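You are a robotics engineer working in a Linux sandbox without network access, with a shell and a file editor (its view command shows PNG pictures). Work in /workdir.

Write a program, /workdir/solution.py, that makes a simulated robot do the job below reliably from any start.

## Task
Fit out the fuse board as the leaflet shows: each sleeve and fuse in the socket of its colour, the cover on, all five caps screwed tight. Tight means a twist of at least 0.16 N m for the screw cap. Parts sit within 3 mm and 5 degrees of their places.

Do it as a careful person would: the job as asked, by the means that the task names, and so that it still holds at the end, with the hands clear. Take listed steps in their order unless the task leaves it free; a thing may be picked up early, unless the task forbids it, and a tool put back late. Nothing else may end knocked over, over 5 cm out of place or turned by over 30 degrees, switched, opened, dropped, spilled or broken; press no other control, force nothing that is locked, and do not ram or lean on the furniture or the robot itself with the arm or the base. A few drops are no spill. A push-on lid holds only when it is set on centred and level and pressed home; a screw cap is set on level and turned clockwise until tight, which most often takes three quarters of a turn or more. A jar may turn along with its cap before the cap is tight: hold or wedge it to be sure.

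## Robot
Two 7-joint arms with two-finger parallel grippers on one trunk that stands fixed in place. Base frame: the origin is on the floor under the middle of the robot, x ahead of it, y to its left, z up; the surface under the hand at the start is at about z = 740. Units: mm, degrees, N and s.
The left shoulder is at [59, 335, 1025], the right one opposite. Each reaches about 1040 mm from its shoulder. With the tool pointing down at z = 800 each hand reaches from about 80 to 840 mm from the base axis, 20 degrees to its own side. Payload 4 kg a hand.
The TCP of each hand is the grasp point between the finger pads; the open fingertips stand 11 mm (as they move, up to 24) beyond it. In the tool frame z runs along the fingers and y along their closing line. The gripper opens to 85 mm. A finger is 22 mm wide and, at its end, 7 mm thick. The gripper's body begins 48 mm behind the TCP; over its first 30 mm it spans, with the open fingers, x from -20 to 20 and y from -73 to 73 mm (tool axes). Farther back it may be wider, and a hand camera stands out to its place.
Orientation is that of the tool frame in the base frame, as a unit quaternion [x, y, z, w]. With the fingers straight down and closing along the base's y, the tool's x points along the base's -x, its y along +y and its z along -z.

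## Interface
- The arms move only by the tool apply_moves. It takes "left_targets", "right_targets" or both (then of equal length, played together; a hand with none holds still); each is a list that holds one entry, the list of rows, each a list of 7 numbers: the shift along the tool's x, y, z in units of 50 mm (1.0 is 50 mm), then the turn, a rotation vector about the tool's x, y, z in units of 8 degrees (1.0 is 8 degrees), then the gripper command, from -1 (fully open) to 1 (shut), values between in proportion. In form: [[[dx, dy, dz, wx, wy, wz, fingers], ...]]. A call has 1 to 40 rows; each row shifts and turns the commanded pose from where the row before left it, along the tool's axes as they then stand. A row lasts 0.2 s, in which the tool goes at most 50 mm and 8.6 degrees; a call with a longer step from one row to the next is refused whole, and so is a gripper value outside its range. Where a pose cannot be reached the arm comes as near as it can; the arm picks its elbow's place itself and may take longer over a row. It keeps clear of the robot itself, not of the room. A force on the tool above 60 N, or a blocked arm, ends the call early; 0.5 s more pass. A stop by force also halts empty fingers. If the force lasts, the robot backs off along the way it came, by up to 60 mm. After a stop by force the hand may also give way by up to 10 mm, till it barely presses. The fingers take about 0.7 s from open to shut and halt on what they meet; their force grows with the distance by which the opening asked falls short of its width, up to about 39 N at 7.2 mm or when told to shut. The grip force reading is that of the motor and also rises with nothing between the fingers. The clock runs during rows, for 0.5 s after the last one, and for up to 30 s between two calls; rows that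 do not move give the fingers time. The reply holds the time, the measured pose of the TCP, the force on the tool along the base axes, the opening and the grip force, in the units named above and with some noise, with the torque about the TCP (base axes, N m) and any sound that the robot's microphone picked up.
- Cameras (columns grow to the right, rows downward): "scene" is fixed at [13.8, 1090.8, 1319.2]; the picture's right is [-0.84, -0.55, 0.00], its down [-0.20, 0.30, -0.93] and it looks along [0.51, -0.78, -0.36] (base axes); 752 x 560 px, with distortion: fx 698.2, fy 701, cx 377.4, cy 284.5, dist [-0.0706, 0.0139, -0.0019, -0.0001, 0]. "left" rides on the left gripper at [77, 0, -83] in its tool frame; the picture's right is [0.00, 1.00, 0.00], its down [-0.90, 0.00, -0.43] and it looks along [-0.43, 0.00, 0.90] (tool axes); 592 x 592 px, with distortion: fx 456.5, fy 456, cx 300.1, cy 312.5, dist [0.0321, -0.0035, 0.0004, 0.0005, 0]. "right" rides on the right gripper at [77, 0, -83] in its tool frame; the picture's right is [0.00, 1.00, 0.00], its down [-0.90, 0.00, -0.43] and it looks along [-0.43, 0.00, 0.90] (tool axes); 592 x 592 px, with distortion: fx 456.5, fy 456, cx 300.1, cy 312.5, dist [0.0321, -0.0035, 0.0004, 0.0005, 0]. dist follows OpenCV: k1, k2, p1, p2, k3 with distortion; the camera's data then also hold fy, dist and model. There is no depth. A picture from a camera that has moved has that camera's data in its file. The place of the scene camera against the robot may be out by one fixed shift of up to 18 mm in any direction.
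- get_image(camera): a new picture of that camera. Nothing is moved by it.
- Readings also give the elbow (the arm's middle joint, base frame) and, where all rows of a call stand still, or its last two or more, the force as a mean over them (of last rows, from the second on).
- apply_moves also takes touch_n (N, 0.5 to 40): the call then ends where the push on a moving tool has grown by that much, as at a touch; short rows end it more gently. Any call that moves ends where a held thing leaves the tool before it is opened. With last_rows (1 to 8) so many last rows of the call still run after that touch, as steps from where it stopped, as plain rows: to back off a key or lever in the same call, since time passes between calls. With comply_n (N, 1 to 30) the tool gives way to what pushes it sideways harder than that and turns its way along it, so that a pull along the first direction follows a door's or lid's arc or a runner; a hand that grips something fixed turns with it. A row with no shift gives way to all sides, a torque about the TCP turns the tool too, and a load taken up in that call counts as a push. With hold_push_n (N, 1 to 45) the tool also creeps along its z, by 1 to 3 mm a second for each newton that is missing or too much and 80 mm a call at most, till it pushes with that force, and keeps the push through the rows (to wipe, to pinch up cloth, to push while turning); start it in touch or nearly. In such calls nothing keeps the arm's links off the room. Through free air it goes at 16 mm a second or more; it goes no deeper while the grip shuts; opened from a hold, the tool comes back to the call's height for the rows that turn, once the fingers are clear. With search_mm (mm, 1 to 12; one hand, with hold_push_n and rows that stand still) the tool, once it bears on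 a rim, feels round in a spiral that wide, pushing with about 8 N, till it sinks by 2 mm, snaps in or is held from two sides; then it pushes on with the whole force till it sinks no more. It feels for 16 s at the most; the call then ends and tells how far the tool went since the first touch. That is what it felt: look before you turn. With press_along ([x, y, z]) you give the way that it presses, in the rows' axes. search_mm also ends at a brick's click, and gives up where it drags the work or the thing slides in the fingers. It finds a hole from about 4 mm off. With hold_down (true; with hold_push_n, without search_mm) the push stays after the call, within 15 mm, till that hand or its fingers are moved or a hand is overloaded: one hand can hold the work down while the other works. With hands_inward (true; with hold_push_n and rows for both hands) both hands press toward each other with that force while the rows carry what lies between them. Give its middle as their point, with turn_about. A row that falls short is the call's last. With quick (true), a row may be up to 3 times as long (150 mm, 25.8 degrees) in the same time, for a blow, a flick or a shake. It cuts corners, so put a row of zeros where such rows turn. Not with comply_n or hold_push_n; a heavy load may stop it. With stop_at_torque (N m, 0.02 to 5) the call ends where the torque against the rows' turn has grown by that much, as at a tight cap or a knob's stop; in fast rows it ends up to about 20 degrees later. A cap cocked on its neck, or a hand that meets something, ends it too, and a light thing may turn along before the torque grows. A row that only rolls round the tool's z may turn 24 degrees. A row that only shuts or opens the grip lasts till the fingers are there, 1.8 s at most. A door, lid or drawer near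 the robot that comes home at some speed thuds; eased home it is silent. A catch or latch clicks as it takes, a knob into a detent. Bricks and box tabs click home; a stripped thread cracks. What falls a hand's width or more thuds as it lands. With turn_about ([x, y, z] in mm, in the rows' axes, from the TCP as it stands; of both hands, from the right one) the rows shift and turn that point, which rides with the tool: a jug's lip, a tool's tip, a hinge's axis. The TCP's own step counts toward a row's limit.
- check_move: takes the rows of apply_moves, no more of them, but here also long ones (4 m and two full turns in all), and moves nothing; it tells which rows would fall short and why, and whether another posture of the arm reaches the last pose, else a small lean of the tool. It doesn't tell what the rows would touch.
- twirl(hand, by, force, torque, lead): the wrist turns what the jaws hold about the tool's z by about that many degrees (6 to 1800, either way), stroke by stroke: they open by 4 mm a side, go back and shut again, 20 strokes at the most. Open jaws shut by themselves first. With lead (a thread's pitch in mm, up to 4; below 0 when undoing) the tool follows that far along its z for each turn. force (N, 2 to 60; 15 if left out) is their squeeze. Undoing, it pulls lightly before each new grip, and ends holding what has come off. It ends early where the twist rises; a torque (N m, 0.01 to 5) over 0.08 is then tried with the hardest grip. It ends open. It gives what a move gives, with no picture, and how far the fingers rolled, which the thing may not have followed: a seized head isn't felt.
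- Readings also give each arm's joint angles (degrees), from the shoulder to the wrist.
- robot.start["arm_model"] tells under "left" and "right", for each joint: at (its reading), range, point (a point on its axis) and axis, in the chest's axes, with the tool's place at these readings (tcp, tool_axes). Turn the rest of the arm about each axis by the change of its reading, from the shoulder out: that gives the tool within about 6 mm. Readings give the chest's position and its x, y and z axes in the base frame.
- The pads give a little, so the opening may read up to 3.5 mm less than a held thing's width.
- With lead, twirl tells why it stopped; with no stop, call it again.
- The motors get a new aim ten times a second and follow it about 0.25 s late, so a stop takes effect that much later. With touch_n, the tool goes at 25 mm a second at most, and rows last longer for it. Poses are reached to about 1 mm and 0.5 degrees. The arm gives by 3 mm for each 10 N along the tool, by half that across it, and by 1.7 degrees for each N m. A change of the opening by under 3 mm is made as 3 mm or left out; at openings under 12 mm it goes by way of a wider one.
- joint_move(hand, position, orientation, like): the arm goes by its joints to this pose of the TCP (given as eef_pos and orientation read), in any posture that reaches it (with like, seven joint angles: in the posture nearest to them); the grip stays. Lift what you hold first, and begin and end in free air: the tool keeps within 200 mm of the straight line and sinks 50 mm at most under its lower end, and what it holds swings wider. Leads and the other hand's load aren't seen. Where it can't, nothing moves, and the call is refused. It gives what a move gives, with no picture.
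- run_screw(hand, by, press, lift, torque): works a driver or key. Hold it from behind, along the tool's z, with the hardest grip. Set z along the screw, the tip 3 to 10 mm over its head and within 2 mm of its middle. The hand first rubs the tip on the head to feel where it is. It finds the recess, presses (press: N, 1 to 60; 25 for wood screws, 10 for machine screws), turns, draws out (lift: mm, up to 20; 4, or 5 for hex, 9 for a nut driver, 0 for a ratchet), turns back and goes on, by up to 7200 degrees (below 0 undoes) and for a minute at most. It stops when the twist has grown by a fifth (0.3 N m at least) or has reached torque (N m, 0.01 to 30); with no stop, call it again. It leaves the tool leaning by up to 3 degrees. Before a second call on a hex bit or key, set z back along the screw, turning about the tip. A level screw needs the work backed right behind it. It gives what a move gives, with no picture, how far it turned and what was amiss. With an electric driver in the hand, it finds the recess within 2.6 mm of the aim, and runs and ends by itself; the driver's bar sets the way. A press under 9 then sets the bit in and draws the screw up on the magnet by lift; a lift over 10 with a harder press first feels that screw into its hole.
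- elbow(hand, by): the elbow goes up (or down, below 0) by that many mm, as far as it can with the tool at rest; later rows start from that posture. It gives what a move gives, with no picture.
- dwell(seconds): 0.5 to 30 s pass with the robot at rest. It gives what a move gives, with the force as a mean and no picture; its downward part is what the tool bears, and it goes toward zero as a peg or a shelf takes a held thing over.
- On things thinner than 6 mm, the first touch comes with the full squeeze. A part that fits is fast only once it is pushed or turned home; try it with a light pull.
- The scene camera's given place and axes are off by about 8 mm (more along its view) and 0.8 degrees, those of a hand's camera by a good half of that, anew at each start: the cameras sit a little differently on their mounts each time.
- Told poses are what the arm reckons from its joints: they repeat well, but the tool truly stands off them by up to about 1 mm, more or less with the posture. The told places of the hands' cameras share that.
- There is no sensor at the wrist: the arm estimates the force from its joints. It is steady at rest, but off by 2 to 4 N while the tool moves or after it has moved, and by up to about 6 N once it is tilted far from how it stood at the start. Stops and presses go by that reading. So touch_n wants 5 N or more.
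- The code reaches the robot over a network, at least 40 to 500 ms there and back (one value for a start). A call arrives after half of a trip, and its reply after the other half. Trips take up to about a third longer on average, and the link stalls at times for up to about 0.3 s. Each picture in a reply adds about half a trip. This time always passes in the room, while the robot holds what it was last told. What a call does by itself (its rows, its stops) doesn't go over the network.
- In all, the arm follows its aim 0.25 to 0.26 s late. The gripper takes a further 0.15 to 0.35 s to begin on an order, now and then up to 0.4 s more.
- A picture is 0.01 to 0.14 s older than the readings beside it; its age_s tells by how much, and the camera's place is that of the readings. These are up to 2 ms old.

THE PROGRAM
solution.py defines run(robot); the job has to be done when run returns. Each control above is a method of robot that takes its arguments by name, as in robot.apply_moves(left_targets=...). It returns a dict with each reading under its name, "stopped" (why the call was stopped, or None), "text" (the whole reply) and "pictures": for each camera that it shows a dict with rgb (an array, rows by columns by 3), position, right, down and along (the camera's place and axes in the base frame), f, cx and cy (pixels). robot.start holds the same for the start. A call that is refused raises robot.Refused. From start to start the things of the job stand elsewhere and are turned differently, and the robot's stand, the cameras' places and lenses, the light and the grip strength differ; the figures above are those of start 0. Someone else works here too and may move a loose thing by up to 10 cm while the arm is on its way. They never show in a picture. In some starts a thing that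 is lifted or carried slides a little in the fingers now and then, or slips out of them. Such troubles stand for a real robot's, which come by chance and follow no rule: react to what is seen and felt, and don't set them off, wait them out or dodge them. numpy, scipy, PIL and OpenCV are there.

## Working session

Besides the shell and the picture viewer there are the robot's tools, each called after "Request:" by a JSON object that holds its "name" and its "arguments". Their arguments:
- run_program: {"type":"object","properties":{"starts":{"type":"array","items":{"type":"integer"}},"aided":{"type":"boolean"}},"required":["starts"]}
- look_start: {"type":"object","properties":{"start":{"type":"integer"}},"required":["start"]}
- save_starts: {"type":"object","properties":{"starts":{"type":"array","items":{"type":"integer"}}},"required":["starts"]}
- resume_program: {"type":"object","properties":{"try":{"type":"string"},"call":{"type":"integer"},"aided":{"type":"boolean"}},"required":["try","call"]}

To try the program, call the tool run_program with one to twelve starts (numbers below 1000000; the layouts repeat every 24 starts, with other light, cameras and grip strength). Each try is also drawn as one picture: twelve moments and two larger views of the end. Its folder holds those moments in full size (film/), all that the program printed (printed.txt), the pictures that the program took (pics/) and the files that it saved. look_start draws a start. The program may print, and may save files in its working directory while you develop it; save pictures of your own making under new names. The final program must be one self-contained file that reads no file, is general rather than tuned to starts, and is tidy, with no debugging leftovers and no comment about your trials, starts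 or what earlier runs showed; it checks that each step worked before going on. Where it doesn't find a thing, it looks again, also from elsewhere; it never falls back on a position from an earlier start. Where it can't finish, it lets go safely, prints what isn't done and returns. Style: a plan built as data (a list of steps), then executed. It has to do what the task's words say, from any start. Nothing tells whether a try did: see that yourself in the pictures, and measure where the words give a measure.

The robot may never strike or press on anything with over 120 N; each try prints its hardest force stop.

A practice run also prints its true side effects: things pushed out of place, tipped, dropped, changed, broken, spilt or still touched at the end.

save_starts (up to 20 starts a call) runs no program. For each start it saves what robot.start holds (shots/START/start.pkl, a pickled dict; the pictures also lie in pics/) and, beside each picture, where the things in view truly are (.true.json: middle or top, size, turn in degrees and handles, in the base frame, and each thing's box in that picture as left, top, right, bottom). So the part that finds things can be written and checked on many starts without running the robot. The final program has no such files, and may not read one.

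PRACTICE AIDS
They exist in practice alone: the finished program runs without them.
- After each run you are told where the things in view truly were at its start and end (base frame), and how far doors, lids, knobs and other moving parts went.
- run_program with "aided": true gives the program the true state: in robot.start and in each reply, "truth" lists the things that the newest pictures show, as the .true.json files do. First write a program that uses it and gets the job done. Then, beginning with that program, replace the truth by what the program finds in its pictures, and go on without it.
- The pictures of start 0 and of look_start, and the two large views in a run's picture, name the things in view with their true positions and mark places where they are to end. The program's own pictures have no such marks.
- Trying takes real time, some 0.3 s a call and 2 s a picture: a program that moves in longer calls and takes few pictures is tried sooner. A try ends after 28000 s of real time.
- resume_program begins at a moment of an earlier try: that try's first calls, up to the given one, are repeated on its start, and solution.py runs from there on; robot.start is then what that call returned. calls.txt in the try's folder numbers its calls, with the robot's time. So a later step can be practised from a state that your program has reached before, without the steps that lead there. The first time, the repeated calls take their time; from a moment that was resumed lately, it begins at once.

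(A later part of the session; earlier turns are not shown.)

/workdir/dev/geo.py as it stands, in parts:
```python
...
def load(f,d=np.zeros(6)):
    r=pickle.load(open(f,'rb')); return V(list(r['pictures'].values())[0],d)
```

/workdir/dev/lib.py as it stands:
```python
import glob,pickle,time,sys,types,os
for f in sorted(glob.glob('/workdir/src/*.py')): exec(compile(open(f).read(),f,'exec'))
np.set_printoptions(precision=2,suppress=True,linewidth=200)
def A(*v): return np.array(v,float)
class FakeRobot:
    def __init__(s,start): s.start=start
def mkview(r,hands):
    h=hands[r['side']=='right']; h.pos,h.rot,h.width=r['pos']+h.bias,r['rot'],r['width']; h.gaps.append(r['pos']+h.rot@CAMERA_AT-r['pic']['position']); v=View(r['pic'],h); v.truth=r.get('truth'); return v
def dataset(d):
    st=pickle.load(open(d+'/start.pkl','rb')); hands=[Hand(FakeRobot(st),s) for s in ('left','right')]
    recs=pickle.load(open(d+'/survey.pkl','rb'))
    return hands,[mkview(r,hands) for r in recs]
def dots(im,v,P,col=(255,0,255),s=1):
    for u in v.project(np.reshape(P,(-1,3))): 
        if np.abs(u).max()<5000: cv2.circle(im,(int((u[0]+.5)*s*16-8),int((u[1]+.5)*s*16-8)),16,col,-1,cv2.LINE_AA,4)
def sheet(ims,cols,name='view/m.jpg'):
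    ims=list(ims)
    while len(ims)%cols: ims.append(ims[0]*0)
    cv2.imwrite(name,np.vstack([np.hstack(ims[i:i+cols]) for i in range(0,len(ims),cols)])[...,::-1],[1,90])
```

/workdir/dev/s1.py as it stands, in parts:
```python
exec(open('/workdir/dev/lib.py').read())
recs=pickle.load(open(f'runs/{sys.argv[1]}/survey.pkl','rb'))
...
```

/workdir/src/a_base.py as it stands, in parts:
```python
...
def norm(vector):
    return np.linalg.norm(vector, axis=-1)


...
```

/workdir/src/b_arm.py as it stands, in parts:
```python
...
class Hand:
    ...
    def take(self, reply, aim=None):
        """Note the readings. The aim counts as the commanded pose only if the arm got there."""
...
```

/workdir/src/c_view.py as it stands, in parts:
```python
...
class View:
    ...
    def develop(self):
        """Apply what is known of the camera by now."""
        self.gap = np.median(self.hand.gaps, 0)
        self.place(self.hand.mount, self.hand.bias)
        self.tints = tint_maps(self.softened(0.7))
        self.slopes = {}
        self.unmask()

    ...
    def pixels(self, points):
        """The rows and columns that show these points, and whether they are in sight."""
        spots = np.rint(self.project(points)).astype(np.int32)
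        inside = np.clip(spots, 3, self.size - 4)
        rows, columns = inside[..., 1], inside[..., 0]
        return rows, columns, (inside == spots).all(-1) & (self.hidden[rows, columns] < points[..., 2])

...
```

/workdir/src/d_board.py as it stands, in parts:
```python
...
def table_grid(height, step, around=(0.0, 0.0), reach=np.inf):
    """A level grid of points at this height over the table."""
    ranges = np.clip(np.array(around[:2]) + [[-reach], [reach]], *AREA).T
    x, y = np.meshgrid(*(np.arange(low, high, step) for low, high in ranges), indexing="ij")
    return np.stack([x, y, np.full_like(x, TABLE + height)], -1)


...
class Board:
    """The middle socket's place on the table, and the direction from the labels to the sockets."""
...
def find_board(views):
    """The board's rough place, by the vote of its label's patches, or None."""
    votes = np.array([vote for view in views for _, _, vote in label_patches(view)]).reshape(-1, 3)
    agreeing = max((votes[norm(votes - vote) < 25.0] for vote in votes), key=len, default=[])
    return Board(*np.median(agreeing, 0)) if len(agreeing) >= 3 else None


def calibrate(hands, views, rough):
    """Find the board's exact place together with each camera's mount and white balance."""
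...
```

Request:
{"name": "run_program", "arguments": {"starts": [12,13,14,15,16,17,18,19,20,21,22,23], "aided": true}}

```text
start 12: the program ran to its end; ended at 103 s after 44 calls; force stops 0; side effects: none; picture: runs/018_start12/film.png
truly, at the start (base frame, mm): fuse cover middle [699.0, -67.0, 752.0], turned -87.0 degrees; green gauge sleeve middle [431.0, 80.0, 749.0], turned 82.0 degrees; six amp fuse middle [811.0, 199.0, 765.0], turned 126.0 degrees; red gauge sleeve middle [497.0, 383.0, 749.0], turned -101.0 degrees; ten amp fuse middle [584.0, 179.0, 765.0], turned -48.0 degrees; grey gauge sleeve middle [637.0, 265.0, 749.0], turned -150.0 degrees; sixteen amp fuse middle [780.0, -15.0, 765.0], turned 166.0 degrees; blue gauge sleeve middle [816.0, 279.0, 749.0], turned -65.0 degrees; twenty amp fuse middle [769.0, 89.0, 765.0], turned 21.0 degrees; yellow gauge sleeve middle [621.0, 328.0, 749.0], turned -97.0 degrees; twenty-five amp fuse middle [452.0, 298.0, 765.0], turned -116.0 degrees; screw cap middle [426.0, -98.0, 757.0], turned -85.0 degrees; screw cap middle [695.0, -427.0, 757.0], turned 36.0 degrees; screw cap middle [537.0, -412.0, 757.0], turned -51.0 degrees; screw cap middle [704.0, -325.0, 757.0], turned 62.0 degrees; screw cap middle [607.0, -288.0, 757.0], turned -27.0 degrees
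truly, at the end (base frame, mm): fuse cover middle [699.0, -67.0, 752.0], turned -87.0 degrees; green gauge sleeve middle [431.0, 80.0, 749.0], turned 82.0 degrees; six amp fuse middle [811.0, 199.0, 765.0], turned 126.0 degrees; red gauge sleeve middle [497.0, 383.0, 749.0], turned -101.0 degrees; ten amp fuse middle [584.0, 179.0, 765.0], turned -48.0 degrees; grey gauge sleeve middle [637.0, 265.0, 749.0], turned -150.0 degrees; sixteen amp fuse middle [780.0, -15.0, 765.0], turned 166.0 degrees; blue gauge sleeve middle [816.0, 279.0, 749.0], turned -65.0 degrees; twenty amp fuse middle [769.0, 89.0, 765.0], turned 21.0 degrees; yellow gauge sleeve middle [621.0, 328.0, 749.0], turned -97.0 degrees; twenty-five amp fuse middle [452.0, 298.0, 765.0], turned -116.0 degrees; screw cap middle [426.0, -98.0, 757.0], turned -85.0 degrees; screw cap middle [695.0, -427.0, 757.0], turned 36.0 degrees; screw cap middle [537.0, -412.0, 757.0], turned -51.0 degrees; screw cap middle [704.0, -325.0, 757.0], turned 62.0 degrees; screw cap middle [607.0, -288.0, 757.0], turned -27.0 degrees
Board(x=np.float64(599.1433715820312), y=np.float64(-81.53504180908203), yaw=np.float64(0.0))

start 13: the program ran to its end; ended at 95 s after 44 calls; force stops 0; side effects: none; picture: runs/018_start13/film.png
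truly, at the start (base frame, mm): fuse cover middle [760.0, -30.0, 752.0], turned -89.0 degrees; green gauge sleeve middle [843.0, 353.0, 749.0], turned -145.0 degrees; six amp fuse middle [486.0, 348.0, 765.0], turned -101.0 degrees; red gauge sleeve middle [898.0, 366.0, 749.0], turned 111.0 degrees; ten amp fuse middle [439.0, 130.0, 765.0], turned 92.0 degrees; grey gauge sleeve middle [533.0, 1.0, 749.0], turned 115.0 degrees; sixteen amp fuse middle [701.0, -116.0, 765.0], turned 93.0 degrees; blue gauge sleeve middle [568.0, 277.0, 749.0], turned 28.0 degrees; twenty amp fuse middle [633.0, 456.0, 765.0], turned -118.0 degrees; yellow gauge sleeve middle [444.0, 26.0, 749.0], turned -166.0 degrees; twenty-five amp fuse middle [627.0, 211.0, 765.0], turned 43.0 degrees; screw cap middle [726.0, -322.0, 757.0], turned 156.0 degrees; screw cap middle [596.0, -328.0, 757.0], turned -33.0 degrees; screw cap middle [493.0, -80.0, 757.0], turned 45.0 degrees; screw cap middle [772.0, -410.0, 757.0], turned 107.0 degrees; screw cap middle [761.0, -248.0, 757.0], turned 176.0 degrees
truly, at the end (base frame, mm): fuse cover middle [760.0, -30.0, 752.0], turned -89.0 degrees; green gauge sleeve middle [843.0, 353.0, 749.0], turned -145.0 degrees; red gauge sleeve middle [898.0, 366.0, 749.0], turned 111.0 degrees; ten amp fuse middle [439.0, 130.0, 765.0], turned 92.0 degrees; grey gauge sleeve middle [533.0, 1.0, 749.0], turned 115.0 degrees; sixteen amp fuse middle [701.0, -116.0, 765.0], turned 93.0 degrees; twenty amp fuse middle [633.0, 456.0, 765.0], turned -118.0 degrees; yellow gauge sleeve middle [444.0, 26.0, 749.0], turned -166.0 degrees; twenty-five amp fuse middle [627.0, 211.0, 765.0], turned 43.0 degrees; screw cap middle [726.0, -322.0, 757.0], turned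 156.0 degrees; screw cap middle [596.0, -328.0, 757.0], turned -33.0 degrees; screw cap middle [493.0, -80.0, 757.0], turned 45.0 degrees; screw cap middle [772.0, -410.0, 757.0], turned 107.0 degrees; screw cap middle [761.0, -248.0, 757.0], turned 176.0 degrees
Board(x=np.float64(646.5), y=np.float64(-34.32135772705078), yaw=np.float64(0.0))

start 14: the program ran to its end; ended at 94 s after 44 calls; force stops 0; side effects: none; picture: runs/018_start14/film.png
truly, at the start (base frame, mm): fuse cover middle [766.0, 63.0, 752.0], turned 90.0 degrees; green gauge sleeve middle [860.0, 351.0, 749.0], turned -17.0 degrees; six amp fuse middle [507.0, 280.0, 765.0], turned 83.0 degrees; red gauge sleeve middle [633.0, 490.0, 749.0], turned -82.0 degrees; ten amp fuse middle [634.0, 405.0, 765.0], turned 118.0 degrees; grey gauge sleeve middle [552.0, 431.0, 749.0], turned 135.0 degrees; sixteen amp fuse middle [699.0, 80.0, 765.0], turned 76.0 degrees; blue gauge sleeve middle [710.0, 226.0, 749.0], turned -85.0 degrees; twenty amp fuse middle [678.0, 171.0, 765.0], turned -102.0 degrees; yellow gauge sleeve middle [413.0, 378.0, 749.0], turned 19.0 degrees; twenty-five amp fuse middle [823.0, 525.0, 765.0], turned -39.0 degrees; screw cap middle [722.0, -132.0, 757.0], turned -76.0 degrees; screw cap middle [737.0, -226.0, 757.0], turned 151.0 degrees; screw cap middle [501.0, -252.0, 757.0], turned 105.0 degrees; screw cap middle [800.0, -313.0, 757.0], turned 48.0 degrees; screw cap middle [645.0, -271.0, 757.0], turned 121.0 degrees
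truly, at the end (base frame, mm): fuse cover middle [766.0, 63.0, 752.0], turned 90.0 degrees; green gauge sleeve middle [860.0, 351.0, 749.0], turned -17.0 degrees; six amp fuse middle [507.0, 280.0, 765.0], turned 83.0 degrees; red gauge sleeve middle [633.0, 490.0, 749.0], turned -82.0 degrees; ten amp fuse middle [634.0, 405.0, 765.0], turned 118.0 degrees; grey gauge sleeve middle [552.0, 431.0, 749.0], turned 135.0 degrees; sixteen amp fuse middle [699.0, 80.0, 765.0], turned 76.0 degrees; blue gauge sleeve middle [710.0, 226.0, 749.0], turned -85.0 degrees; twenty amp fuse middle [678.0, 171.0, 765.0], turned -102.0 degrees; yellow gauge sleeve middle [413.0, 378.0, 749.0], turned 19.0 degrees; twenty-five amp fuse middle [823.0, 525.0, 765.0], turned -39.0 degrees; screw cap middle [722.0, -132.0, 757.0], turned -76.0 degrees; screw cap middle [737.0, -226.0, 757.0], turned 151.0 degrees; screw cap middle [501.0, -252.0, 757.0], turned 105.0 degrees; screw cap middle [800.0, -313.0, 757.0], turned 48.0 degrees; screw cap middle [645.0, -271.0, 757.0], turned 121.0 degrees
Board(x=np.float64(599.9999389648438), y=np.float64(67.44729614257812), yaw=np.float64(0.0))

start 15: the program ran to its end; ended at 94 s after 44 calls; force stops 0; side effects: none; picture: runs/018_start15/film.png
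truly, at the start (base frame, mm): fuse cover middle [693.0, 140.0, 752.0], turned -90.0 degrees; green gauge sleeve middle [445.0, 457.0, 749.0], turned -137.0 degrees; six amp fuse middle [588.0, 304.0, 770.0], turned -163.0 degrees; red gauge sleeve middle [487.0, 153.0, 749.0], turned -67.0 degrees; ten amp fuse middle [807.0, 305.0, 765.0], turned 27.0 degrees; grey gauge sleeve middle [340.0, 316.0, 749.0], turned 137.0 degrees; sixteen amp fuse middle [506.0, 311.0, 765.0], turned -52.0 degrees; blue gauge sleeve middle [613.0, 592.0, 749.0], turned -43.0 degrees; twenty amp fuse middle [607.0, 405.0, 765.0], turned -75.0 degrees; yellow gauge sleeve middle [446.0, 186.0, 749.0], turned 97.0 degrees; twenty-five amp fuse middle [774.0, 374.0, 765.0], turned -105.0 degrees; screw cap middle [492.0, -244.0, 757.0], turned 5.0 degrees; screw cap middle [684.0, -333.0, 757.0], turned 24.0 degrees; screw cap middle [737.0, -70.0, 757.0], turned 34.0 degrees; screw cap middle [460.0, -26.0, 757.0], turned 20.0 degrees; screw cap middle [762.0, -184.0, 757.0], turned -74.0 degrees
truly, at the end (base frame, mm): fuse cover middle [693.0, 140.0, 752.0], turned -90.0 degrees; green gauge sleeve middle [445.0, 457.0, 749.0], turned -137.0 degrees; six amp fuse middle [588.0, 304.0, 770.0], turned -163.0 degrees; red gauge sleeve middle [487.0, 153.0, 749.0], turned -67.0 degrees; ten amp fuse middle [807.0, 305.0, 765.0], turned 27.0 degrees; grey gauge sleeve middle [340.0, 316.0, 749.0], turned 137.0 degrees; sixteen amp fuse middle [506.0, 311.0, 765.0], turned -52.0 degrees; blue gauge sleeve middle [613.0, 592.0, 749.0], turned -43.0 degrees; twenty amp fuse middle [607.0, 405.0, 765.0], turned -75.0 degrees; yellow gauge sleeve middle [446.0, 186.0, 749.0], turned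 97.0 degrees; twenty-five amp fuse middle [774.0, 374.0, 765.0], turned -105.0 degrees; screw cap middle [492.0, -244.0, 757.0], turned 5.0 degrees; screw cap middle [737.0, -70.0, 757.0], turned 34.0 degrees; screw cap middle [460.0, -26.0, 757.0], turned 20.0 degrees; screw cap middle [762.0, -184.0, 757.0], turned -74.0 degrees; fuse holder middle [710.0, 435.0, 751.0], turned -90.0 degrees
Board(x=np.float64(594.375), y=np.float64(117.57093048095703), yaw=np.float64(0.0))

start 16: the program ran to its end; ended at 100 s after 44 calls; force stops 0; side effects: none; picture: runs/018_start16/film.png
truly, at the start (base frame, mm): fuse cover middle [744.0, 86.0, 752.0], turned -82.0 degrees; green gauge sleeve middle [583.0, 458.0, 749.0], turned -87.0 degrees; six amp fuse middle [596.0, 345.0, 765.0], turned 148.0 degrees; red gauge sleeve middle [469.0, 122.0, 749.0], turned -81.0 degrees; ten amp fuse middle [780.0, 329.0, 765.0], turned 87.0 degrees; grey gauge sleeve middle [637.0, 359.0, 749.0], turned -6.0 degrees; sixteen amp fuse middle [842.0, 574.0, 765.0], turned 151.0 degrees; blue gauge sleeve middle [464.0, 419.0, 749.0], turned 87.0 degrees; twenty amp fuse middle [733.0, 273.0, 765.0], turned -153.0 degrees; yellow gauge sleeve middle [652.0, 503.0, 749.0], turned 22.0 degrees; twenty-five amp fuse middle [460.0, 282.0, 765.0], turned -7.0 degrees; screw cap middle [657.0, -189.0, 757.0], turned -38.0 degrees; screw cap middle [501.0, -179.0, 757.0], turned -140.0 degrees; screw cap middle [476.0, -65.0, 757.0], turned -43.0 degrees; screw cap middle [574.0, -91.0, 757.0], turned -127.0 degrees; screw cap middle [709.0, -277.0, 757.0], turned 159.0 degrees
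truly, at the end (base frame, mm): fuse cover middle [744.0, 86.0, 752.0], turned -82.0 degrees; green gauge sleeve middle [583.0, 458.0, 749.0], turned -87.0 degrees; six amp fuse middle [596.0, 345.0, 765.0], turned 148.0 degrees; red gauge sleeve middle [469.0, 122.0, 749.0], turned -81.0 degrees; ten amp fuse middle [780.0, 329.0, 765.0], turned 87.0 degrees; grey gauge sleeve middle [637.0, 359.0, 749.0], turned -6.0 degrees; sixteen amp fuse middle [842.0, 574.0, 765.0], turned 151.0 degrees; blue gauge sleeve middle [464.0, 419.0, 749.0], turned 87.0 degrees; twenty amp fuse middle [733.0, 273.0, 765.0], turned -153.0 degrees; yellow gauge sleeve middle [652.0, 503.0, 749.0], turned 22.0 degrees; twenty-five amp fuse middle [460.0, 282.0, 765.0], turned -7.0 degrees; screw cap middle [657.0, -189.0, 757.0], turned -38.0 degrees; screw cap middle [501.0, -179.0, 757.0], turned -140.0 degrees; screw cap middle [476.0, -65.0, 757.0], turned -43.0 degrees; screw cap middle [574.0, -91.0, 757.0], turned -127.0 degrees; screw cap middle [709.0, -277.0, 757.0], turned 159.0 degrees
Board(x=np.float64(600.0), y=np.float64(119.21467590332031), yaw=np.float64(0.0))

start 17: the program ran to its end; ended at 111 s after 44 calls; force stops 0; side effects: none; picture: runs/018_start17/film.png
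truly, at the start (base frame, mm): fuse cover middle [461.0, -258.0, 752.0], turned -47.0 degrees; green gauge sleeve middle [694.0, 128.0, 749.0], turned -166.0 degrees; six amp fuse middle [500.0, 388.0, 765.0], turned 161.0 degrees; red gauge sleeve middle [567.0, 288.0, 749.0], turned 122.0 degrees; ten amp fuse middle [475.0, 335.0, 765.0], turned -2.0 degrees; grey gauge sleeve middle [688.0, 8.0, 749.0], turned -92.0 degrees; sixteen amp fuse middle [623.0, 238.0, 765.0], turned 54.0 degrees; blue gauge sleeve middle [567.0, 225.0, 749.0], turned -19.0 degrees; twenty amp fuse middle [502.0, 232.0, 765.0], turned 37.0 degrees; yellow gauge sleeve middle [477.0, 55.0, 749.0], turned -120.0 degrees; twenty-five amp fuse middle [881.0, 368.0, 765.0], turned -160.0 degrees; screw cap middle [680.0, -192.0, 757.0], turned 120.0 degrees; screw cap middle [425.0, -24.0, 757.0], turned 15.0 degrees; screw cap middle [746.0, -63.0, 757.0], turned -147.0 degrees; screw cap middle [561.0, -459.0, 757.0], turned -104.0 degrees; screw cap middle [769.0, -163.0, 757.0], turned -60.0 degrees
truly, at the end (base frame, mm): fuse cover middle [461.0, -258.0, 752.0], turned -47.0 degrees; green gauge sleeve middle [694.0, 128.0, 749.0], turned -166.0 degrees; six amp fuse middle [500.0, 388.0, 765.0], turned 161.0 degrees; red gauge sleeve middle [567.0, 288.0, 749.0], turned 122.0 degrees; ten amp fuse middle [475.0, 335.0, 765.0], turned -2.0 degrees; grey gauge sleeve middle [688.0, 8.0, 749.0], turned -92.0 degrees; sixteen amp fuse middle [623.0, 238.0, 765.0], turned 54.0 degrees; blue gauge sleeve middle [567.0, 225.0, 749.0], turned -19.0 degrees; yellow gauge sleeve middle [477.0, 55.0, 749.0], turned -120.0 degrees; twenty-five amp fuse middle [881.0, 368.0, 765.0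], turned -160.0 degrees; screw cap middle [425.0, -24.0, 757.0], turned 15.0 degrees; screw cap middle [561.0, -459.0, 757.0], turned -104.0 degrees; fuse holder middle [710.0, 335.0, 751.0], turned -90.0 degrees
Board(x=np.float64(603.375), y=np.float64(20.63473129272461), yaw=np.float64(0.0))

start 18: the program ran to its end; ended at 113 s after 44 calls; force stops 0; side effects: none; picture: runs/018_start18/film.png
truly, at the start (base frame, mm): fuse cover middle [704.0, 103.0, 752.0], turned -96.0 degrees; green gauge sleeve middle [533.0, 299.0, 749.0], turned 57.0 degrees; six amp fuse middle [595.0, 354.0, 765.0], turned 84.0 degrees; red gauge sleeve middle [442.0, 252.0, 749.0], turned 102.0 degrees; ten amp fuse middle [624.0, 452.0, 765.0], turned 162.0 degrees; grey gauge sleeve middle [496.0, 465.0, 749.0], turned -73.0 degrees; sixteen amp fuse middle [538.0, 369.0, 765.0], turned -170.0 degrees; blue gauge sleeve middle [624.0, 578.0, 749.0], turned 110.0 degrees; twenty amp fuse middle [790.0, 170.0, 765.0], turned 138.0 degrees; yellow gauge sleeve middle [889.0, 350.0, 749.0], turned -132.0 degrees; twenty-five amp fuse middle [585.0, 400.0, 765.0], turned 153.0 degrees; screw cap middle [721.0, -257.0, 757.0], turned 137.0 degrees; screw cap middle [641.0, -315.0, 757.0], turned -180.0 degrees; screw cap middle [729.0, -109.0, 757.0], turned 114.0 degrees; screw cap middle [579.0, -131.0, 757.0], turned 124.0 degrees; screw cap middle [654.0, -151.0, 757.0], turned -138.0 degrees
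truly, at the end (base frame, mm): fuse cover middle [704.0, 103.0, 752.0], turned -96.0 degrees; green gauge sleeve middle [533.0, 299.0, 749.0], turned 57.0 degrees; six amp fuse middle [595.0, 354.0, 765.0], turned 84.0 degrees; red gauge sleeve middle [442.0, 252.0, 749.0], turned 102.0 degrees; ten amp fuse middle [624.0, 452.0, 765.0], turned 162.0 degrees; grey gauge sleeve middle [496.0, 465.0, 749.0], turned -73.0 degrees; sixteen amp fuse middle [538.0, 369.0, 765.0], turned -170.0 degrees; blue gauge sleeve middle [624.0, 578.0, 749.0], turned 110.0 degrees; twenty amp fuse middle [790.0, 170.0, 765.0], turned 138.0 degrees; yellow gauge sleeve middle [889.0, 350.0, 749.0], turned -132.0 degrees; twenty-five amp fuse middle [585.0, 400.0, 765.0], turned 153.0 degrees; screw cap middle [721.0, -257.0, 757.0], turned 137.0 degrees; screw cap middle [641.0, -315.0, 757.0], turned -180.0 degrees; screw cap middle [729.0, -109.0, 757.0], turned 114.0 degrees; screw cap middle [579.0, -131.0, 757.0], turned 124.0 degrees; screw cap middle [654.0, -151.0, 757.0], turned -138.0 degrees
Board(x=np.float64(594.0), y=np.float64(121.29376220703125), yaw=np.float64(0.0))

start 19: the program ran to its end; ended at 102 s after 44 calls; force stops 0; side effects: none; picture: runs/018_start19/film.png
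truly, at the start (base frame, mm): fuse cover middle [726.0, 22.0, 752.0], turned -86.0 degrees; green gauge sleeve middle [572.0, 425.0, 749.0], turned -164.0 degrees; six amp fuse middle [520.0, 263.0, 765.0], turned 68.0 degrees; red gauge sleeve middle [548.0, 523.0, 749.0], turned -14.0 degrees; ten amp fuse middle [638.0, 393.0, 765.0], turned 75.0 degrees; grey gauge sleeve middle [468.0, 227.0, 749.0], turned -102.0 degrees; sixteen amp fuse middle [579.0, 310.0, 765.0], turned 93.0 degrees; blue gauge sleeve middle [755.0, 211.0, 749.0], turned -176.0 degrees; twenty amp fuse middle [815.0, 522.0, 765.0], turned -75.0 degrees; yellow gauge sleeve middle [432.0, 411.0, 749.0], turned 18.0 degrees; twenty-five amp fuse middle [651.0, 298.0, 765.0], turned 73.0 degrees; screw cap middle [661.0, -248.0, 757.0], turned -140.0 degrees; screw cap middle [453.0, -235.0, 757.0], turned -154.0 degrees; screw cap middle [730.0, -269.0, 757.0], turned 169.0 degrees; screw cap middle [605.0, -193.0, 757.0], turned -127.0 degrees; screw cap middle [685.0, -364.0, 757.0], turned -109.0 degrees
truly, at the end (base frame, mm): fuse cover middle [726.0, 22.0, 752.0], turned -86.0 degrees; green gauge sleeve middle [572.0, 425.0, 749.0], turned -164.0 degrees; six amp fuse middle [520.0, 263.0, 765.0], turned 68.0 degrees; red gauge sleeve middle [548.0, 523.0, 749.0], turned -14.0 degrees; ten amp fuse middle [638.0, 393.0, 765.0], turned 75.0 degrees; grey gauge sleeve middle [468.0, 227.0, 749.0], turned -102.0 degrees; sixteen amp fuse middle [579.0, 310.0, 765.0], turned 93.0 degrees; blue gauge sleeve middle [755.0, 211.0, 749.0], turned -176.0 degrees; twenty amp fuse middle [815.0, 522.0, 765.0], turned -75.0 degrees; yellow gauge sleeve middle [432.0, 411.0, 749.0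], turned 18.0 degrees; twenty-five amp fuse middle [651.0, 298.0, 765.0], turned 73.0 degrees; screw cap middle [453.0, -235.0, 757.0], turned -154.0 degrees; screw cap middle [605.0, -193.0, 757.0], turned -127.0 degrees; fuse holder middle [710.0, 385.0, 751.0], turned -90.0 degrees
Board(x=np.float64(601.5), y=np.float64(72.19951820373535), yaw=np.float64(0.0))

start 20: the program ran to its end; ended at 101 s after 44 calls; force stops 0; side effects: none; picture: runs/018_start20/film.png
truly, at the start (base frame, mm): fuse cover middle [712.0, -82.0, 752.0], turned -89.0 degrees; green gauge sleeve middle [486.0, -107.0, 749.0], turned -14.0 degrees; six amp fuse middle [652.0, -133.0, 765.0], turned -56.0 degrees; red gauge sleeve middle [834.0, 237.0, 749.0], turned 96.0 degrees; ten amp fuse middle [475.0, 257.0, 765.0], turned 36.0 degrees; grey gauge sleeve middle [490.0, -61.0, 749.0], turned 161.0 degrees; sixteen amp fuse middle [611.0, 344.0, 765.0], turned -121.0 degrees; blue gauge sleeve middle [451.0, 37.0, 749.0], turned -165.0 degrees; twenty amp fuse middle [622.0, 272.0, 765.0], turned -91.0 degrees; yellow gauge sleeve middle [409.0, -49.0, 749.0], turned 126.0 degrees; twenty-five amp fuse middle [514.0, 383.0, 765.0], turned -158.0 degrees; screw cap middle [689.0, -420.0, 757.0], turned 55.0 degrees; screw cap middle [598.0, -317.0, 757.0], turned -91.0 degrees; screw cap middle [426.0, -379.0, 757.0], turned 118.0 degrees; screw cap middle [542.0, -503.0, 757.0], turned 25.0 degrees; screw cap middle [687.0, -325.0, 757.0], turned -117.0 degrees
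truly, at the end (base frame, mm): fuse cover middle [712.0, -82.0, 752.0], turned -89.0 degrees; green gauge sleeve middle [486.0, -107.0, 749.0], turned -14.0 degrees; six amp fuse middle [652.0, -133.0, 765.0], turned -56.0 degrees; red gauge sleeve middle [834.0, 237.0, 749.0], turned 96.0 degrees; ten amp fuse middle [475.0, 257.0, 765.0], turned 36.0 degrees; grey gauge sleeve middle [490.0, -61.0, 749.0], turned 161.0 degrees; sixteen amp fuse middle [611.0, 344.0, 765.0], turned -121.0 degrees; blue gauge sleeve middle [451.0, 37.0, 749.0], turned -165.0 degrees; twenty amp fuse middle [622.0, 272.0, 765.0], turned -91.0 degrees; yellow gauge sleeve middle [409.0, -49.0, 749.0], turned 126.0 degrees; twenty-five amp fuse middle [514.0, 383.0, 765.0], turned -158.0 degrees; screw cap middle [689.0, -420.0, 757.0], turned 55.0 degrees; screw cap middle [598.0, -317.0, 757.0], turned -91.0 degrees; screw cap middle [426.0, -379.0, 757.0], turned 118.0 degrees; screw cap middle [542.0, -503.0, 757.0], turned 25.0 degrees; screw cap middle [687.0, -325.0, 757.0], turned -117.0 degrees
Board(x=np.float64(596.8218078613281), y=np.float64(-84.60989379882812), yaw=np.float64(0.0))

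start 21: the program ran to its end; ended at 98 s after 44 calls; force stops 0; side effects: none; picture: runs/018_start21/film.png
truly, at the start (base frame, mm): fuse cover middle [716.0, 24.0, 752.0], turned -90.0 degrees; green gauge sleeve middle [445.0, 4.0, 749.0], turned 33.0 degrees; six amp fuse middle [626.0, 486.0, 765.0], turned 142.0 degrees; red gauge sleeve middle [650.0, 205.0, 749.0], turned 48.0 degrees; ten amp fuse middle [771.0, 510.0, 765.0], turned -166.0 degrees; grey gauge sleeve middle [455.0, 305.0, 749.0], turned -150.0 degrees; sixteen amp fuse middle [777.0, 182.0, 765.0], turned -90.0 degrees; blue gauge sleeve middle [448.0, 117.0, 749.0], turned 52.0 degrees; twenty amp fuse middle [632.0, 337.0, 765.0], turned -108.0 degrees; yellow gauge sleeve middle [479.0, 165.0, 749.0], turned -74.0 degrees; twenty-five amp fuse middle [493.0, 440.0, 765.0], turned -97.0 degrees; screw cap middle [497.0, -127.0, 757.0], turned 29.0 degrees; screw cap middle [783.0, -303.0, 757.0], turned 7.0 degrees; screw cap middle [523.0, -263.0, 757.0], turned -76.0 degrees; screw cap middle [555.0, -349.0, 757.0], turned -43.0 degrees; screw cap middle [618.0, -246.0, 757.0], turned -11.0 degrees
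truly, at the end (base frame, mm): fuse cover middle [716.0, 24.0, 752.0], turned -90.0 degrees; green gauge sleeve middle [445.0, 4.0, 749.0], turned 33.0 degrees; six amp fuse middle [626.0, 486.0, 765.0], turned 142.0 degrees; red gauge sleeve middle [650.0, 205.0, 749.0], turned 48.0 degrees; ten amp fuse middle [771.0, 510.0, 765.0], turned -166.0 degrees; grey gauge sleeve middle [455.0, 305.0, 749.0], turned -150.0 degrees; sixteen amp fuse middle [777.0, 182.0, 765.0], turned -90.0 degrees; blue gauge sleeve middle [448.0, 117.0, 749.0], turned 52.0 degrees; twenty amp fuse middle [632.0, 337.0, 765.0], turned -108.0 degrees; yellow gauge sleeve middle [479.0, 165.0, 749.0], turned -74.0 degrees; twenty-five amp fuse middle [493.0, 440.0, 765.0], turned -97.0 degrees; screw cap middle [497.0, -127.0, 757.0], turned 29.0 degrees; screw cap middle [783.0, -303.0, 757.0], turned 7.0 degrees; screw cap middle [523.0, -263.0, 757.0], turned -76.0 degrees; screw cap middle [555.0, -349.0, 757.0], turned -43.0 degrees; screw cap middle [618.0, -246.0, 757.0], turned -11.0 degrees
Board(x=np.float64(595.2717895507812), y=np.float64(17.066490173339844), yaw=np.float64(0.0))

start 22: the program ran to its end; ended at 95 s after 44 calls; force stops 0; side effects: none; picture: runs/018_start22/film.png
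truly, at the start (base frame, mm): fuse cover middle [795.0, 58.0, 752.0], turned -85.0 degrees; green gauge sleeve middle [690.0, 482.0, 749.0], turned -63.0 degrees; six amp fuse middle [551.0, 440.0, 765.0], turned 125.0 degrees; red gauge sleeve middle [784.0, 256.0, 749.0], turned -98.0 degrees; ten amp fuse middle [897.0, 436.0, 765.0], turned 25.0 degrees; grey gauge sleeve middle [550.0, 544.0, 749.0], turned -33.0 degrees; sixteen amp fuse middle [502.0, 244.0, 765.0], turned 68.0 degrees; blue gauge sleeve middle [780.0, 630.0, 749.0], turned -48.0 degrees; twenty amp fuse middle [633.0, 495.0, 765.0], turned -172.0 degrees; yellow gauge sleeve middle [577.0, 340.0, 749.0], turned -45.0 degrees; twenty-five amp fuse middle [718.0, 190.0, 765.0], turned 132.0 degrees; screw cap middle [489.0, 143.0, 757.0], turned -72.0 degrees; screw cap middle [705.0, -197.0, 757.0], turned -98.0 degrees; screw cap middle [634.0, -180.0, 757.0], turned 34.0 degrees; screw cap middle [525.0, -86.0, 757.0], turned 173.0 degrees; screw cap middle [778.0, -314.0, 757.0], turned 163.0 degrees
truly, at the end (base frame, mm): fuse cover middle [795.0, 58.0, 752.0], turned -85.0 degrees; green gauge sleeve middle [690.0, 482.0, 749.0], turned -63.0 degrees; six amp fuse middle [551.0, 440.0, 765.0], turned 125.0 degrees; red gauge sleeve middle [784.0, 256.0, 749.0], turned -98.0 degrees; ten amp fuse middle [897.0, 436.0, 765.0], turned 25.0 degrees; grey gauge sleeve middle [550.0, 544.0, 749.0], turned -33.0 degrees; sixteen amp fuse middle [502.0, 244.0, 765.0], turned 68.0 degrees; blue gauge sleeve middle [780.0, 630.0, 749.0], turned -48.0 degrees; twenty amp fuse middle [633.0, 495.0, 765.0], turned -172.0 degrees; yellow gauge sleeve middle [577.0, 340.0, 749.0], turned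 -45.0 degrees; twenty-five amp fuse middle [718.0, 190.0, 765.0], turned 132.0 degrees; screw cap middle [489.0, 143.0, 757.0], turned -72.0 degrees; screw cap middle [705.0, -197.0, 757.0], turned -98.0 degrees; screw cap middle [634.0, -180.0, 757.0], turned 34.0 degrees; screw cap middle [525.0, -86.0, 757.0], turned 173.0 degrees; screw cap middle [778.0, -314.0, 757.0], turned 163.0 degrees
Board(x=np.float64(649.875), y=np.float64(120.04641342163086), yaw=np.float64(0.0))

start 23: the program ran to its end; ended at 119 s after 44 calls; force stops 0; side effects: none; picture: runs/018_start23/film.png
truly, at the start (base frame, mm): fuse cover middle [708.0, 12.0, 752.0], turned -89.0 degrees; green gauge sleeve middle [772.0, -28.0, 749.0], turned 7.0 degrees; six amp fuse middle [476.0, 128.0, 765.0], turned -172.0 degrees; red gauge sleeve middle [651.0, 229.0, 749.0], turned -26.0 degrees; ten amp fuse middle [613.0, 505.0, 765.0], turned -98.0 degrees; grey gauge sleeve middle [432.0, 251.0, 749.0], turned 31.0 degrees; sixteen amp fuse middle [488.0, 453.0, 765.0], turned 173.0 degrees; blue gauge sleeve middle [649.0, 379.0, 749.0], turned 117.0 degrees; twenty amp fuse middle [777.0, 176.0, 765.0], turned -103.0 degrees; yellow gauge sleeve middle [600.0, 246.0, 749.0], turned 8.0 degrees; twenty-five amp fuse middle [387.0, 274.0, 765.0], turned -130.0 degrees; screw cap middle [367.0, -205.0, 757.0], turned -165.0 degrees; screw cap middle [434.0, -25.0, 757.0], turned -91.0 degrees; screw cap middle [741.0, -388.0, 757.0], turned -99.0 degrees; screw cap middle [456.0, -153.0, 757.0], turned -36.0 degrees; screw cap middle [770.0, -290.0, 757.0], turned -40.0 degrees
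truly, at the end (base frame, mm): fuse cover middle [708.0, 12.0, 752.0], turned -89.0 degrees; green gauge sleeve middle [772.0, -28.0, 749.0], turned 7.0 degrees; six amp fuse middle [476.0, 128.0, 765.0], turned -172.0 degrees; red gauge sleeve middle [651.0, 229.0, 749.0], turned -26.0 degrees; ten amp fuse middle [613.0, 505.0, 765.0], turned -98.0 degrees; grey gauge sleeve middle [432.0, 251.0, 749.0], turned 31.0 degrees; sixteen amp fuse middle [488.0, 453.0, 765.0], turned 173.0 degrees; blue gauge sleeve middle [649.0, 379.0, 749.0], turned 117.0 degrees; twenty amp fuse middle [777.0, 176.0, 765.0], turned -103.0 degrees; yellow gauge sleeve middle [600.0, 246.0, 749.0], turned 8.0 degrees; twenty-five amp fuse middle [387.0, 274.0, 765.0], turned -130.0 degrees; screw cap middle [367.0, -205.0, 757.0], turned -165.0 degrees; screw cap middle [434.0, -25.0, 757.0], turned -91.0 degrees; screw cap middle [741.0, -388.0, 757.0], turned -99.0 degrees; screw cap middle [456.0, -153.0, 757.0], turned -36.0 degrees; screw cap middle [770.0, -290.0, 757.0], turned -40.0 degrees
Board(x=np.float64(594.375), y=np.float64(14.465248107910156), yaw=np.float64(0.0))
```

```bash
cd /workdir && mkdir -p data && for s in $(seq 0 11); do ln -sfn ../runs/017_start$s data/$s; done; for s in $(seq 12 23); do ln -sfn ../runs/018_start$s data/$s; done
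cat >> dev/lib.py <<'E'
def world_of(s):
    """calibrated hands, views, board, truth for layout s (cached calibration)"""
    hands,views=dataset(f'data/{s}'); c=f'data/cal{s}.pkl'
    if os.path.exists(c):
        b,e=pickle.load(open(c,'rb')); b=Board(*b)
        for h,x in zip(hands,e): h.mount,h.bias,h.gains=x; h.take(h.reply)
        for v in views: v.develop()
    else:
        b=calibrate(hands,views,find_board(views[:12])); pickle.dump(((b.x,b.y,b.yaw),[(h.mount,h.bias,h.gains) for h in hands]),open(c,'wb'))
    tr={}
    for v in views:
        for t in v.truth or []: tr[(t['name'],tuple(t['centre']))]=t
    return hands,views,b,list(tr.values())
E
cat > dev/s2.py <<'E'
exec(open('/workdir/dev/lib.py').read())
for s in map(int,sys.argv[1:]):
    hands,views,b,tr=world_of(s)
    g=table_grid(0,3.2); out=np.zeros(g.shape,np.uint8); best=np.full(g.shape[:2],1e9)
    for v in views[:12]:
        r,c,seen=v.pixels(g); d=np.where(seen,norm((g-v.eye)[...,:2]),1e9); m=d<best; best[m]=d[m]; out[m]=v.raw[r,c][m]
    out=out[::-1,::-1].copy(); cv2.putText(out,str(s),(5,20),0,.7,(255,0,0),2); cv2.imwrite(f'view/mos{s}.png',out[...,::-1])
    print(s,np.round([b.x,b.y,b.yaw],2),hands[0].bias,hands[0].mount,hands[1].mount,[(t['centre'],t.get('size'),t['yaw']) for t in tr if t['name'] in('leaflet','fuse holder')])
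E
(python dev/s2.py $(seq 0 11) > /tmp/a.txt & python dev/s2.py $(seq 12 23) > /tmp/b.txt; wait); cat /tmp/a.txt /tmp/b.txt | cut -c1-250
python -c "
import cv2,numpy as np
i=[cv2.imread(f'view/mos{s}.png') for s in range(24)]
cv2.imwrite('view/m.jpg',np.vstack([np.hstack(i[k:k+4]) for k in range(0,24,4)]),[1,88])"
```

```text
0 [648.86 -29.66  -0.07] [0.17 0.09 0.  ] [-6.35 -1.14  3.72  0.33 -0.37 -0.03] [-3.66  1.28  5.31 -0.15 -0.17 -0.53] []
1 [598.33  70.65   0.05] [-0.27 -0.3   0.  ] [ 1.6  -0.35 -4.75 -0.15 -0.07 -0.08] [-1.09 -1.29  2.04 -0.15  0.09 -0.19] []
2 [598.67 -80.11  -0.13] [-0.2  -0.35  0.  ] [ 0.36  3.89 -2.87  0.15 -0.18  0.33] [-1.18  0.3  -7.48 -0.25  0.41 -0.35] []
3 [597.3  -79.53   0.1 ] [-0.44  0.61  0.  ] [ 0.81  2.72  1.74 -0.18 -0.13 -0.34] [-3.08 -2.46  4.83  0.21  0.18  0.24] []
4 [597.8   19.66  -0.01] [-0.1   0.21  0.  ] [-0.47 -3.28 -0.37 -0.38 -0.2  -0.03] [-4.72  0.74 -5.03  0.28  0.01 -0.21] []
5 [598.3  -79.57   0.04] [-0.64 -0.17  0.  ] [-2.27  0.69 -5.82 -0.16  0.05 -0.49] [ 3.83 -1.59  5.38 -0.59 -0.19 -0.03] []
6 [598.5   19.53   0.06] [-0.17  0.31  0.  ] [-0.15  0.44 -2.12 -0.46  0.27 -0.04] [  2.43 -10.49 -11.39  -0.2    0.28  -0.64] []
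7 [598.46 120.02   0.04] [-0.5  -0.23  0.  ] [ 5.34 -0.74  2.95 -0.23  0.07  0.19] [ 2.   -0.84  5.67  0.09  0.01 -0.34] []
8 [648.28  70.27   0.03] [-0.06 -0.03  0.  ] [ 2.6   1.81 -2.32 -0.46 -0.42  0.02] [ 1.3  -3.8  -0.84 -0.58 -0.4  -0.12] []
9 [598.3  120.45   0.07] [ 0.25 -0.64  0.  ] [-0.15  2.03  8.6   0.13 -0.   -0.59] [ 5.03  3.96  5.02 -0.22  0.15 -0.27] []
10 [648.98 -79.72   0.06] [-0.06 -0.04  0.  ] [ 5.31 -7.71 -2.33  0.05 -0.55 -0.61] [-2.2  -0.65 -3.1  -0.12  0.26  0.42] []
11 [597.74  19.54   0.01] [-0.09  0.6   0.  ] [-2.54  5.    9.75  0.45  0.48  0.42] [5.72 4.63 3.1  0.09 0.36 0.41] []
12 [597.73 -79.33   0.09] [-0.16  0.65  0.  ] [ 4.25  3.1  -4.93 -0.03 -0.15 -0.26] [ 0.23  1.36 -0.13  0.01 -0.43 -0.25] []
13 [648.04 -30.29  -0.01] [0.25 0.14 0.  ] [-1.92 -2.74 -0.33 -0.14 -0.33 -0.29] [-3.3  -1.4  -0.37 -0.01 -0.05  0.07] []
14 [598.9   69.31   0.05] [-0.71  0.11  0.  ] [ 0.43 -2.12 -5.6  -0.39 -0.31 -0.13] [-3.62  5.45 -3.03  0.46 -0.15  0.06] []
15 [598.06 120.4    0.  ] [0.11 0.51 0.  ] [ 0.21 -1.15  6.8   0.39 -0.2  -0.1 ] [-2.9  -0.89 -3.43  0.33  0.1   0.1 ] []
16 [597.31 119.49  -0.1 ] [-0.04  0.89  0.  ] [ 1.25 -2.58  2.31 -0.68 -0.03  0.06] [-4.96 -2.67 -3.27 -0.19 -0.   -0.75] []
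17 [598.57  21.06   0.09] [0.08 0.7  0.  ] [ 4.21 -0.92 16.2  -0.53 -0.03  0.17] [-1.4   3.42 -6.11 -0.27  0.05  0.03] []
18 [598.28 120.01  -0.03] [0.4  0.17 0.  ] [-1.06 -3.94 -1.58 -0.03  0.32  0.1 ] [ -0.41  -0.5  -10.75   0.28  -0.67  -0.43] []
19 [598.54  70.59   0.02] [ 0.14 -0.64  0.  ] [ 0.43 -0.53  3.61 -0.53  0.17  0.15] [ 1.73 -3.87 -5.06  0.08  0.13 -0.15] []
20 [597.94 -80.25   0.01] [ 0.33 -0.26  0.  ] [-4.62  2.17 -0.8   0.11 -0.08  0.23] [-1.11 -2.61 -1.76 -0.07 -0.25 -0.3 ] []
21 [598.27  20.91   0.14] [-0.44  0.27  0.  ] [-1.69  0.61 11.59  0.41 -0.22 -0.05] [-0.18 -3.83 -3.33  0.13 -0.01  0.26] []
22 [648.59 119.92   0.01] [-0.57 -0.09  0.  ] [-0.53 -1.84  0.85 -0.25  0.02  0.27] [ 0.45  4.28 -2.3  -0.38  0.13 -0.12] []
23 [597.64  19.61  -0.02] [-0.28  0.26  0.  ] [-0.45  0.85 -4.01  0.13 -0.27 -0.59] [ -2.3   -6.12 -10.07  -0.08  -0.46   0.2 ] []
```

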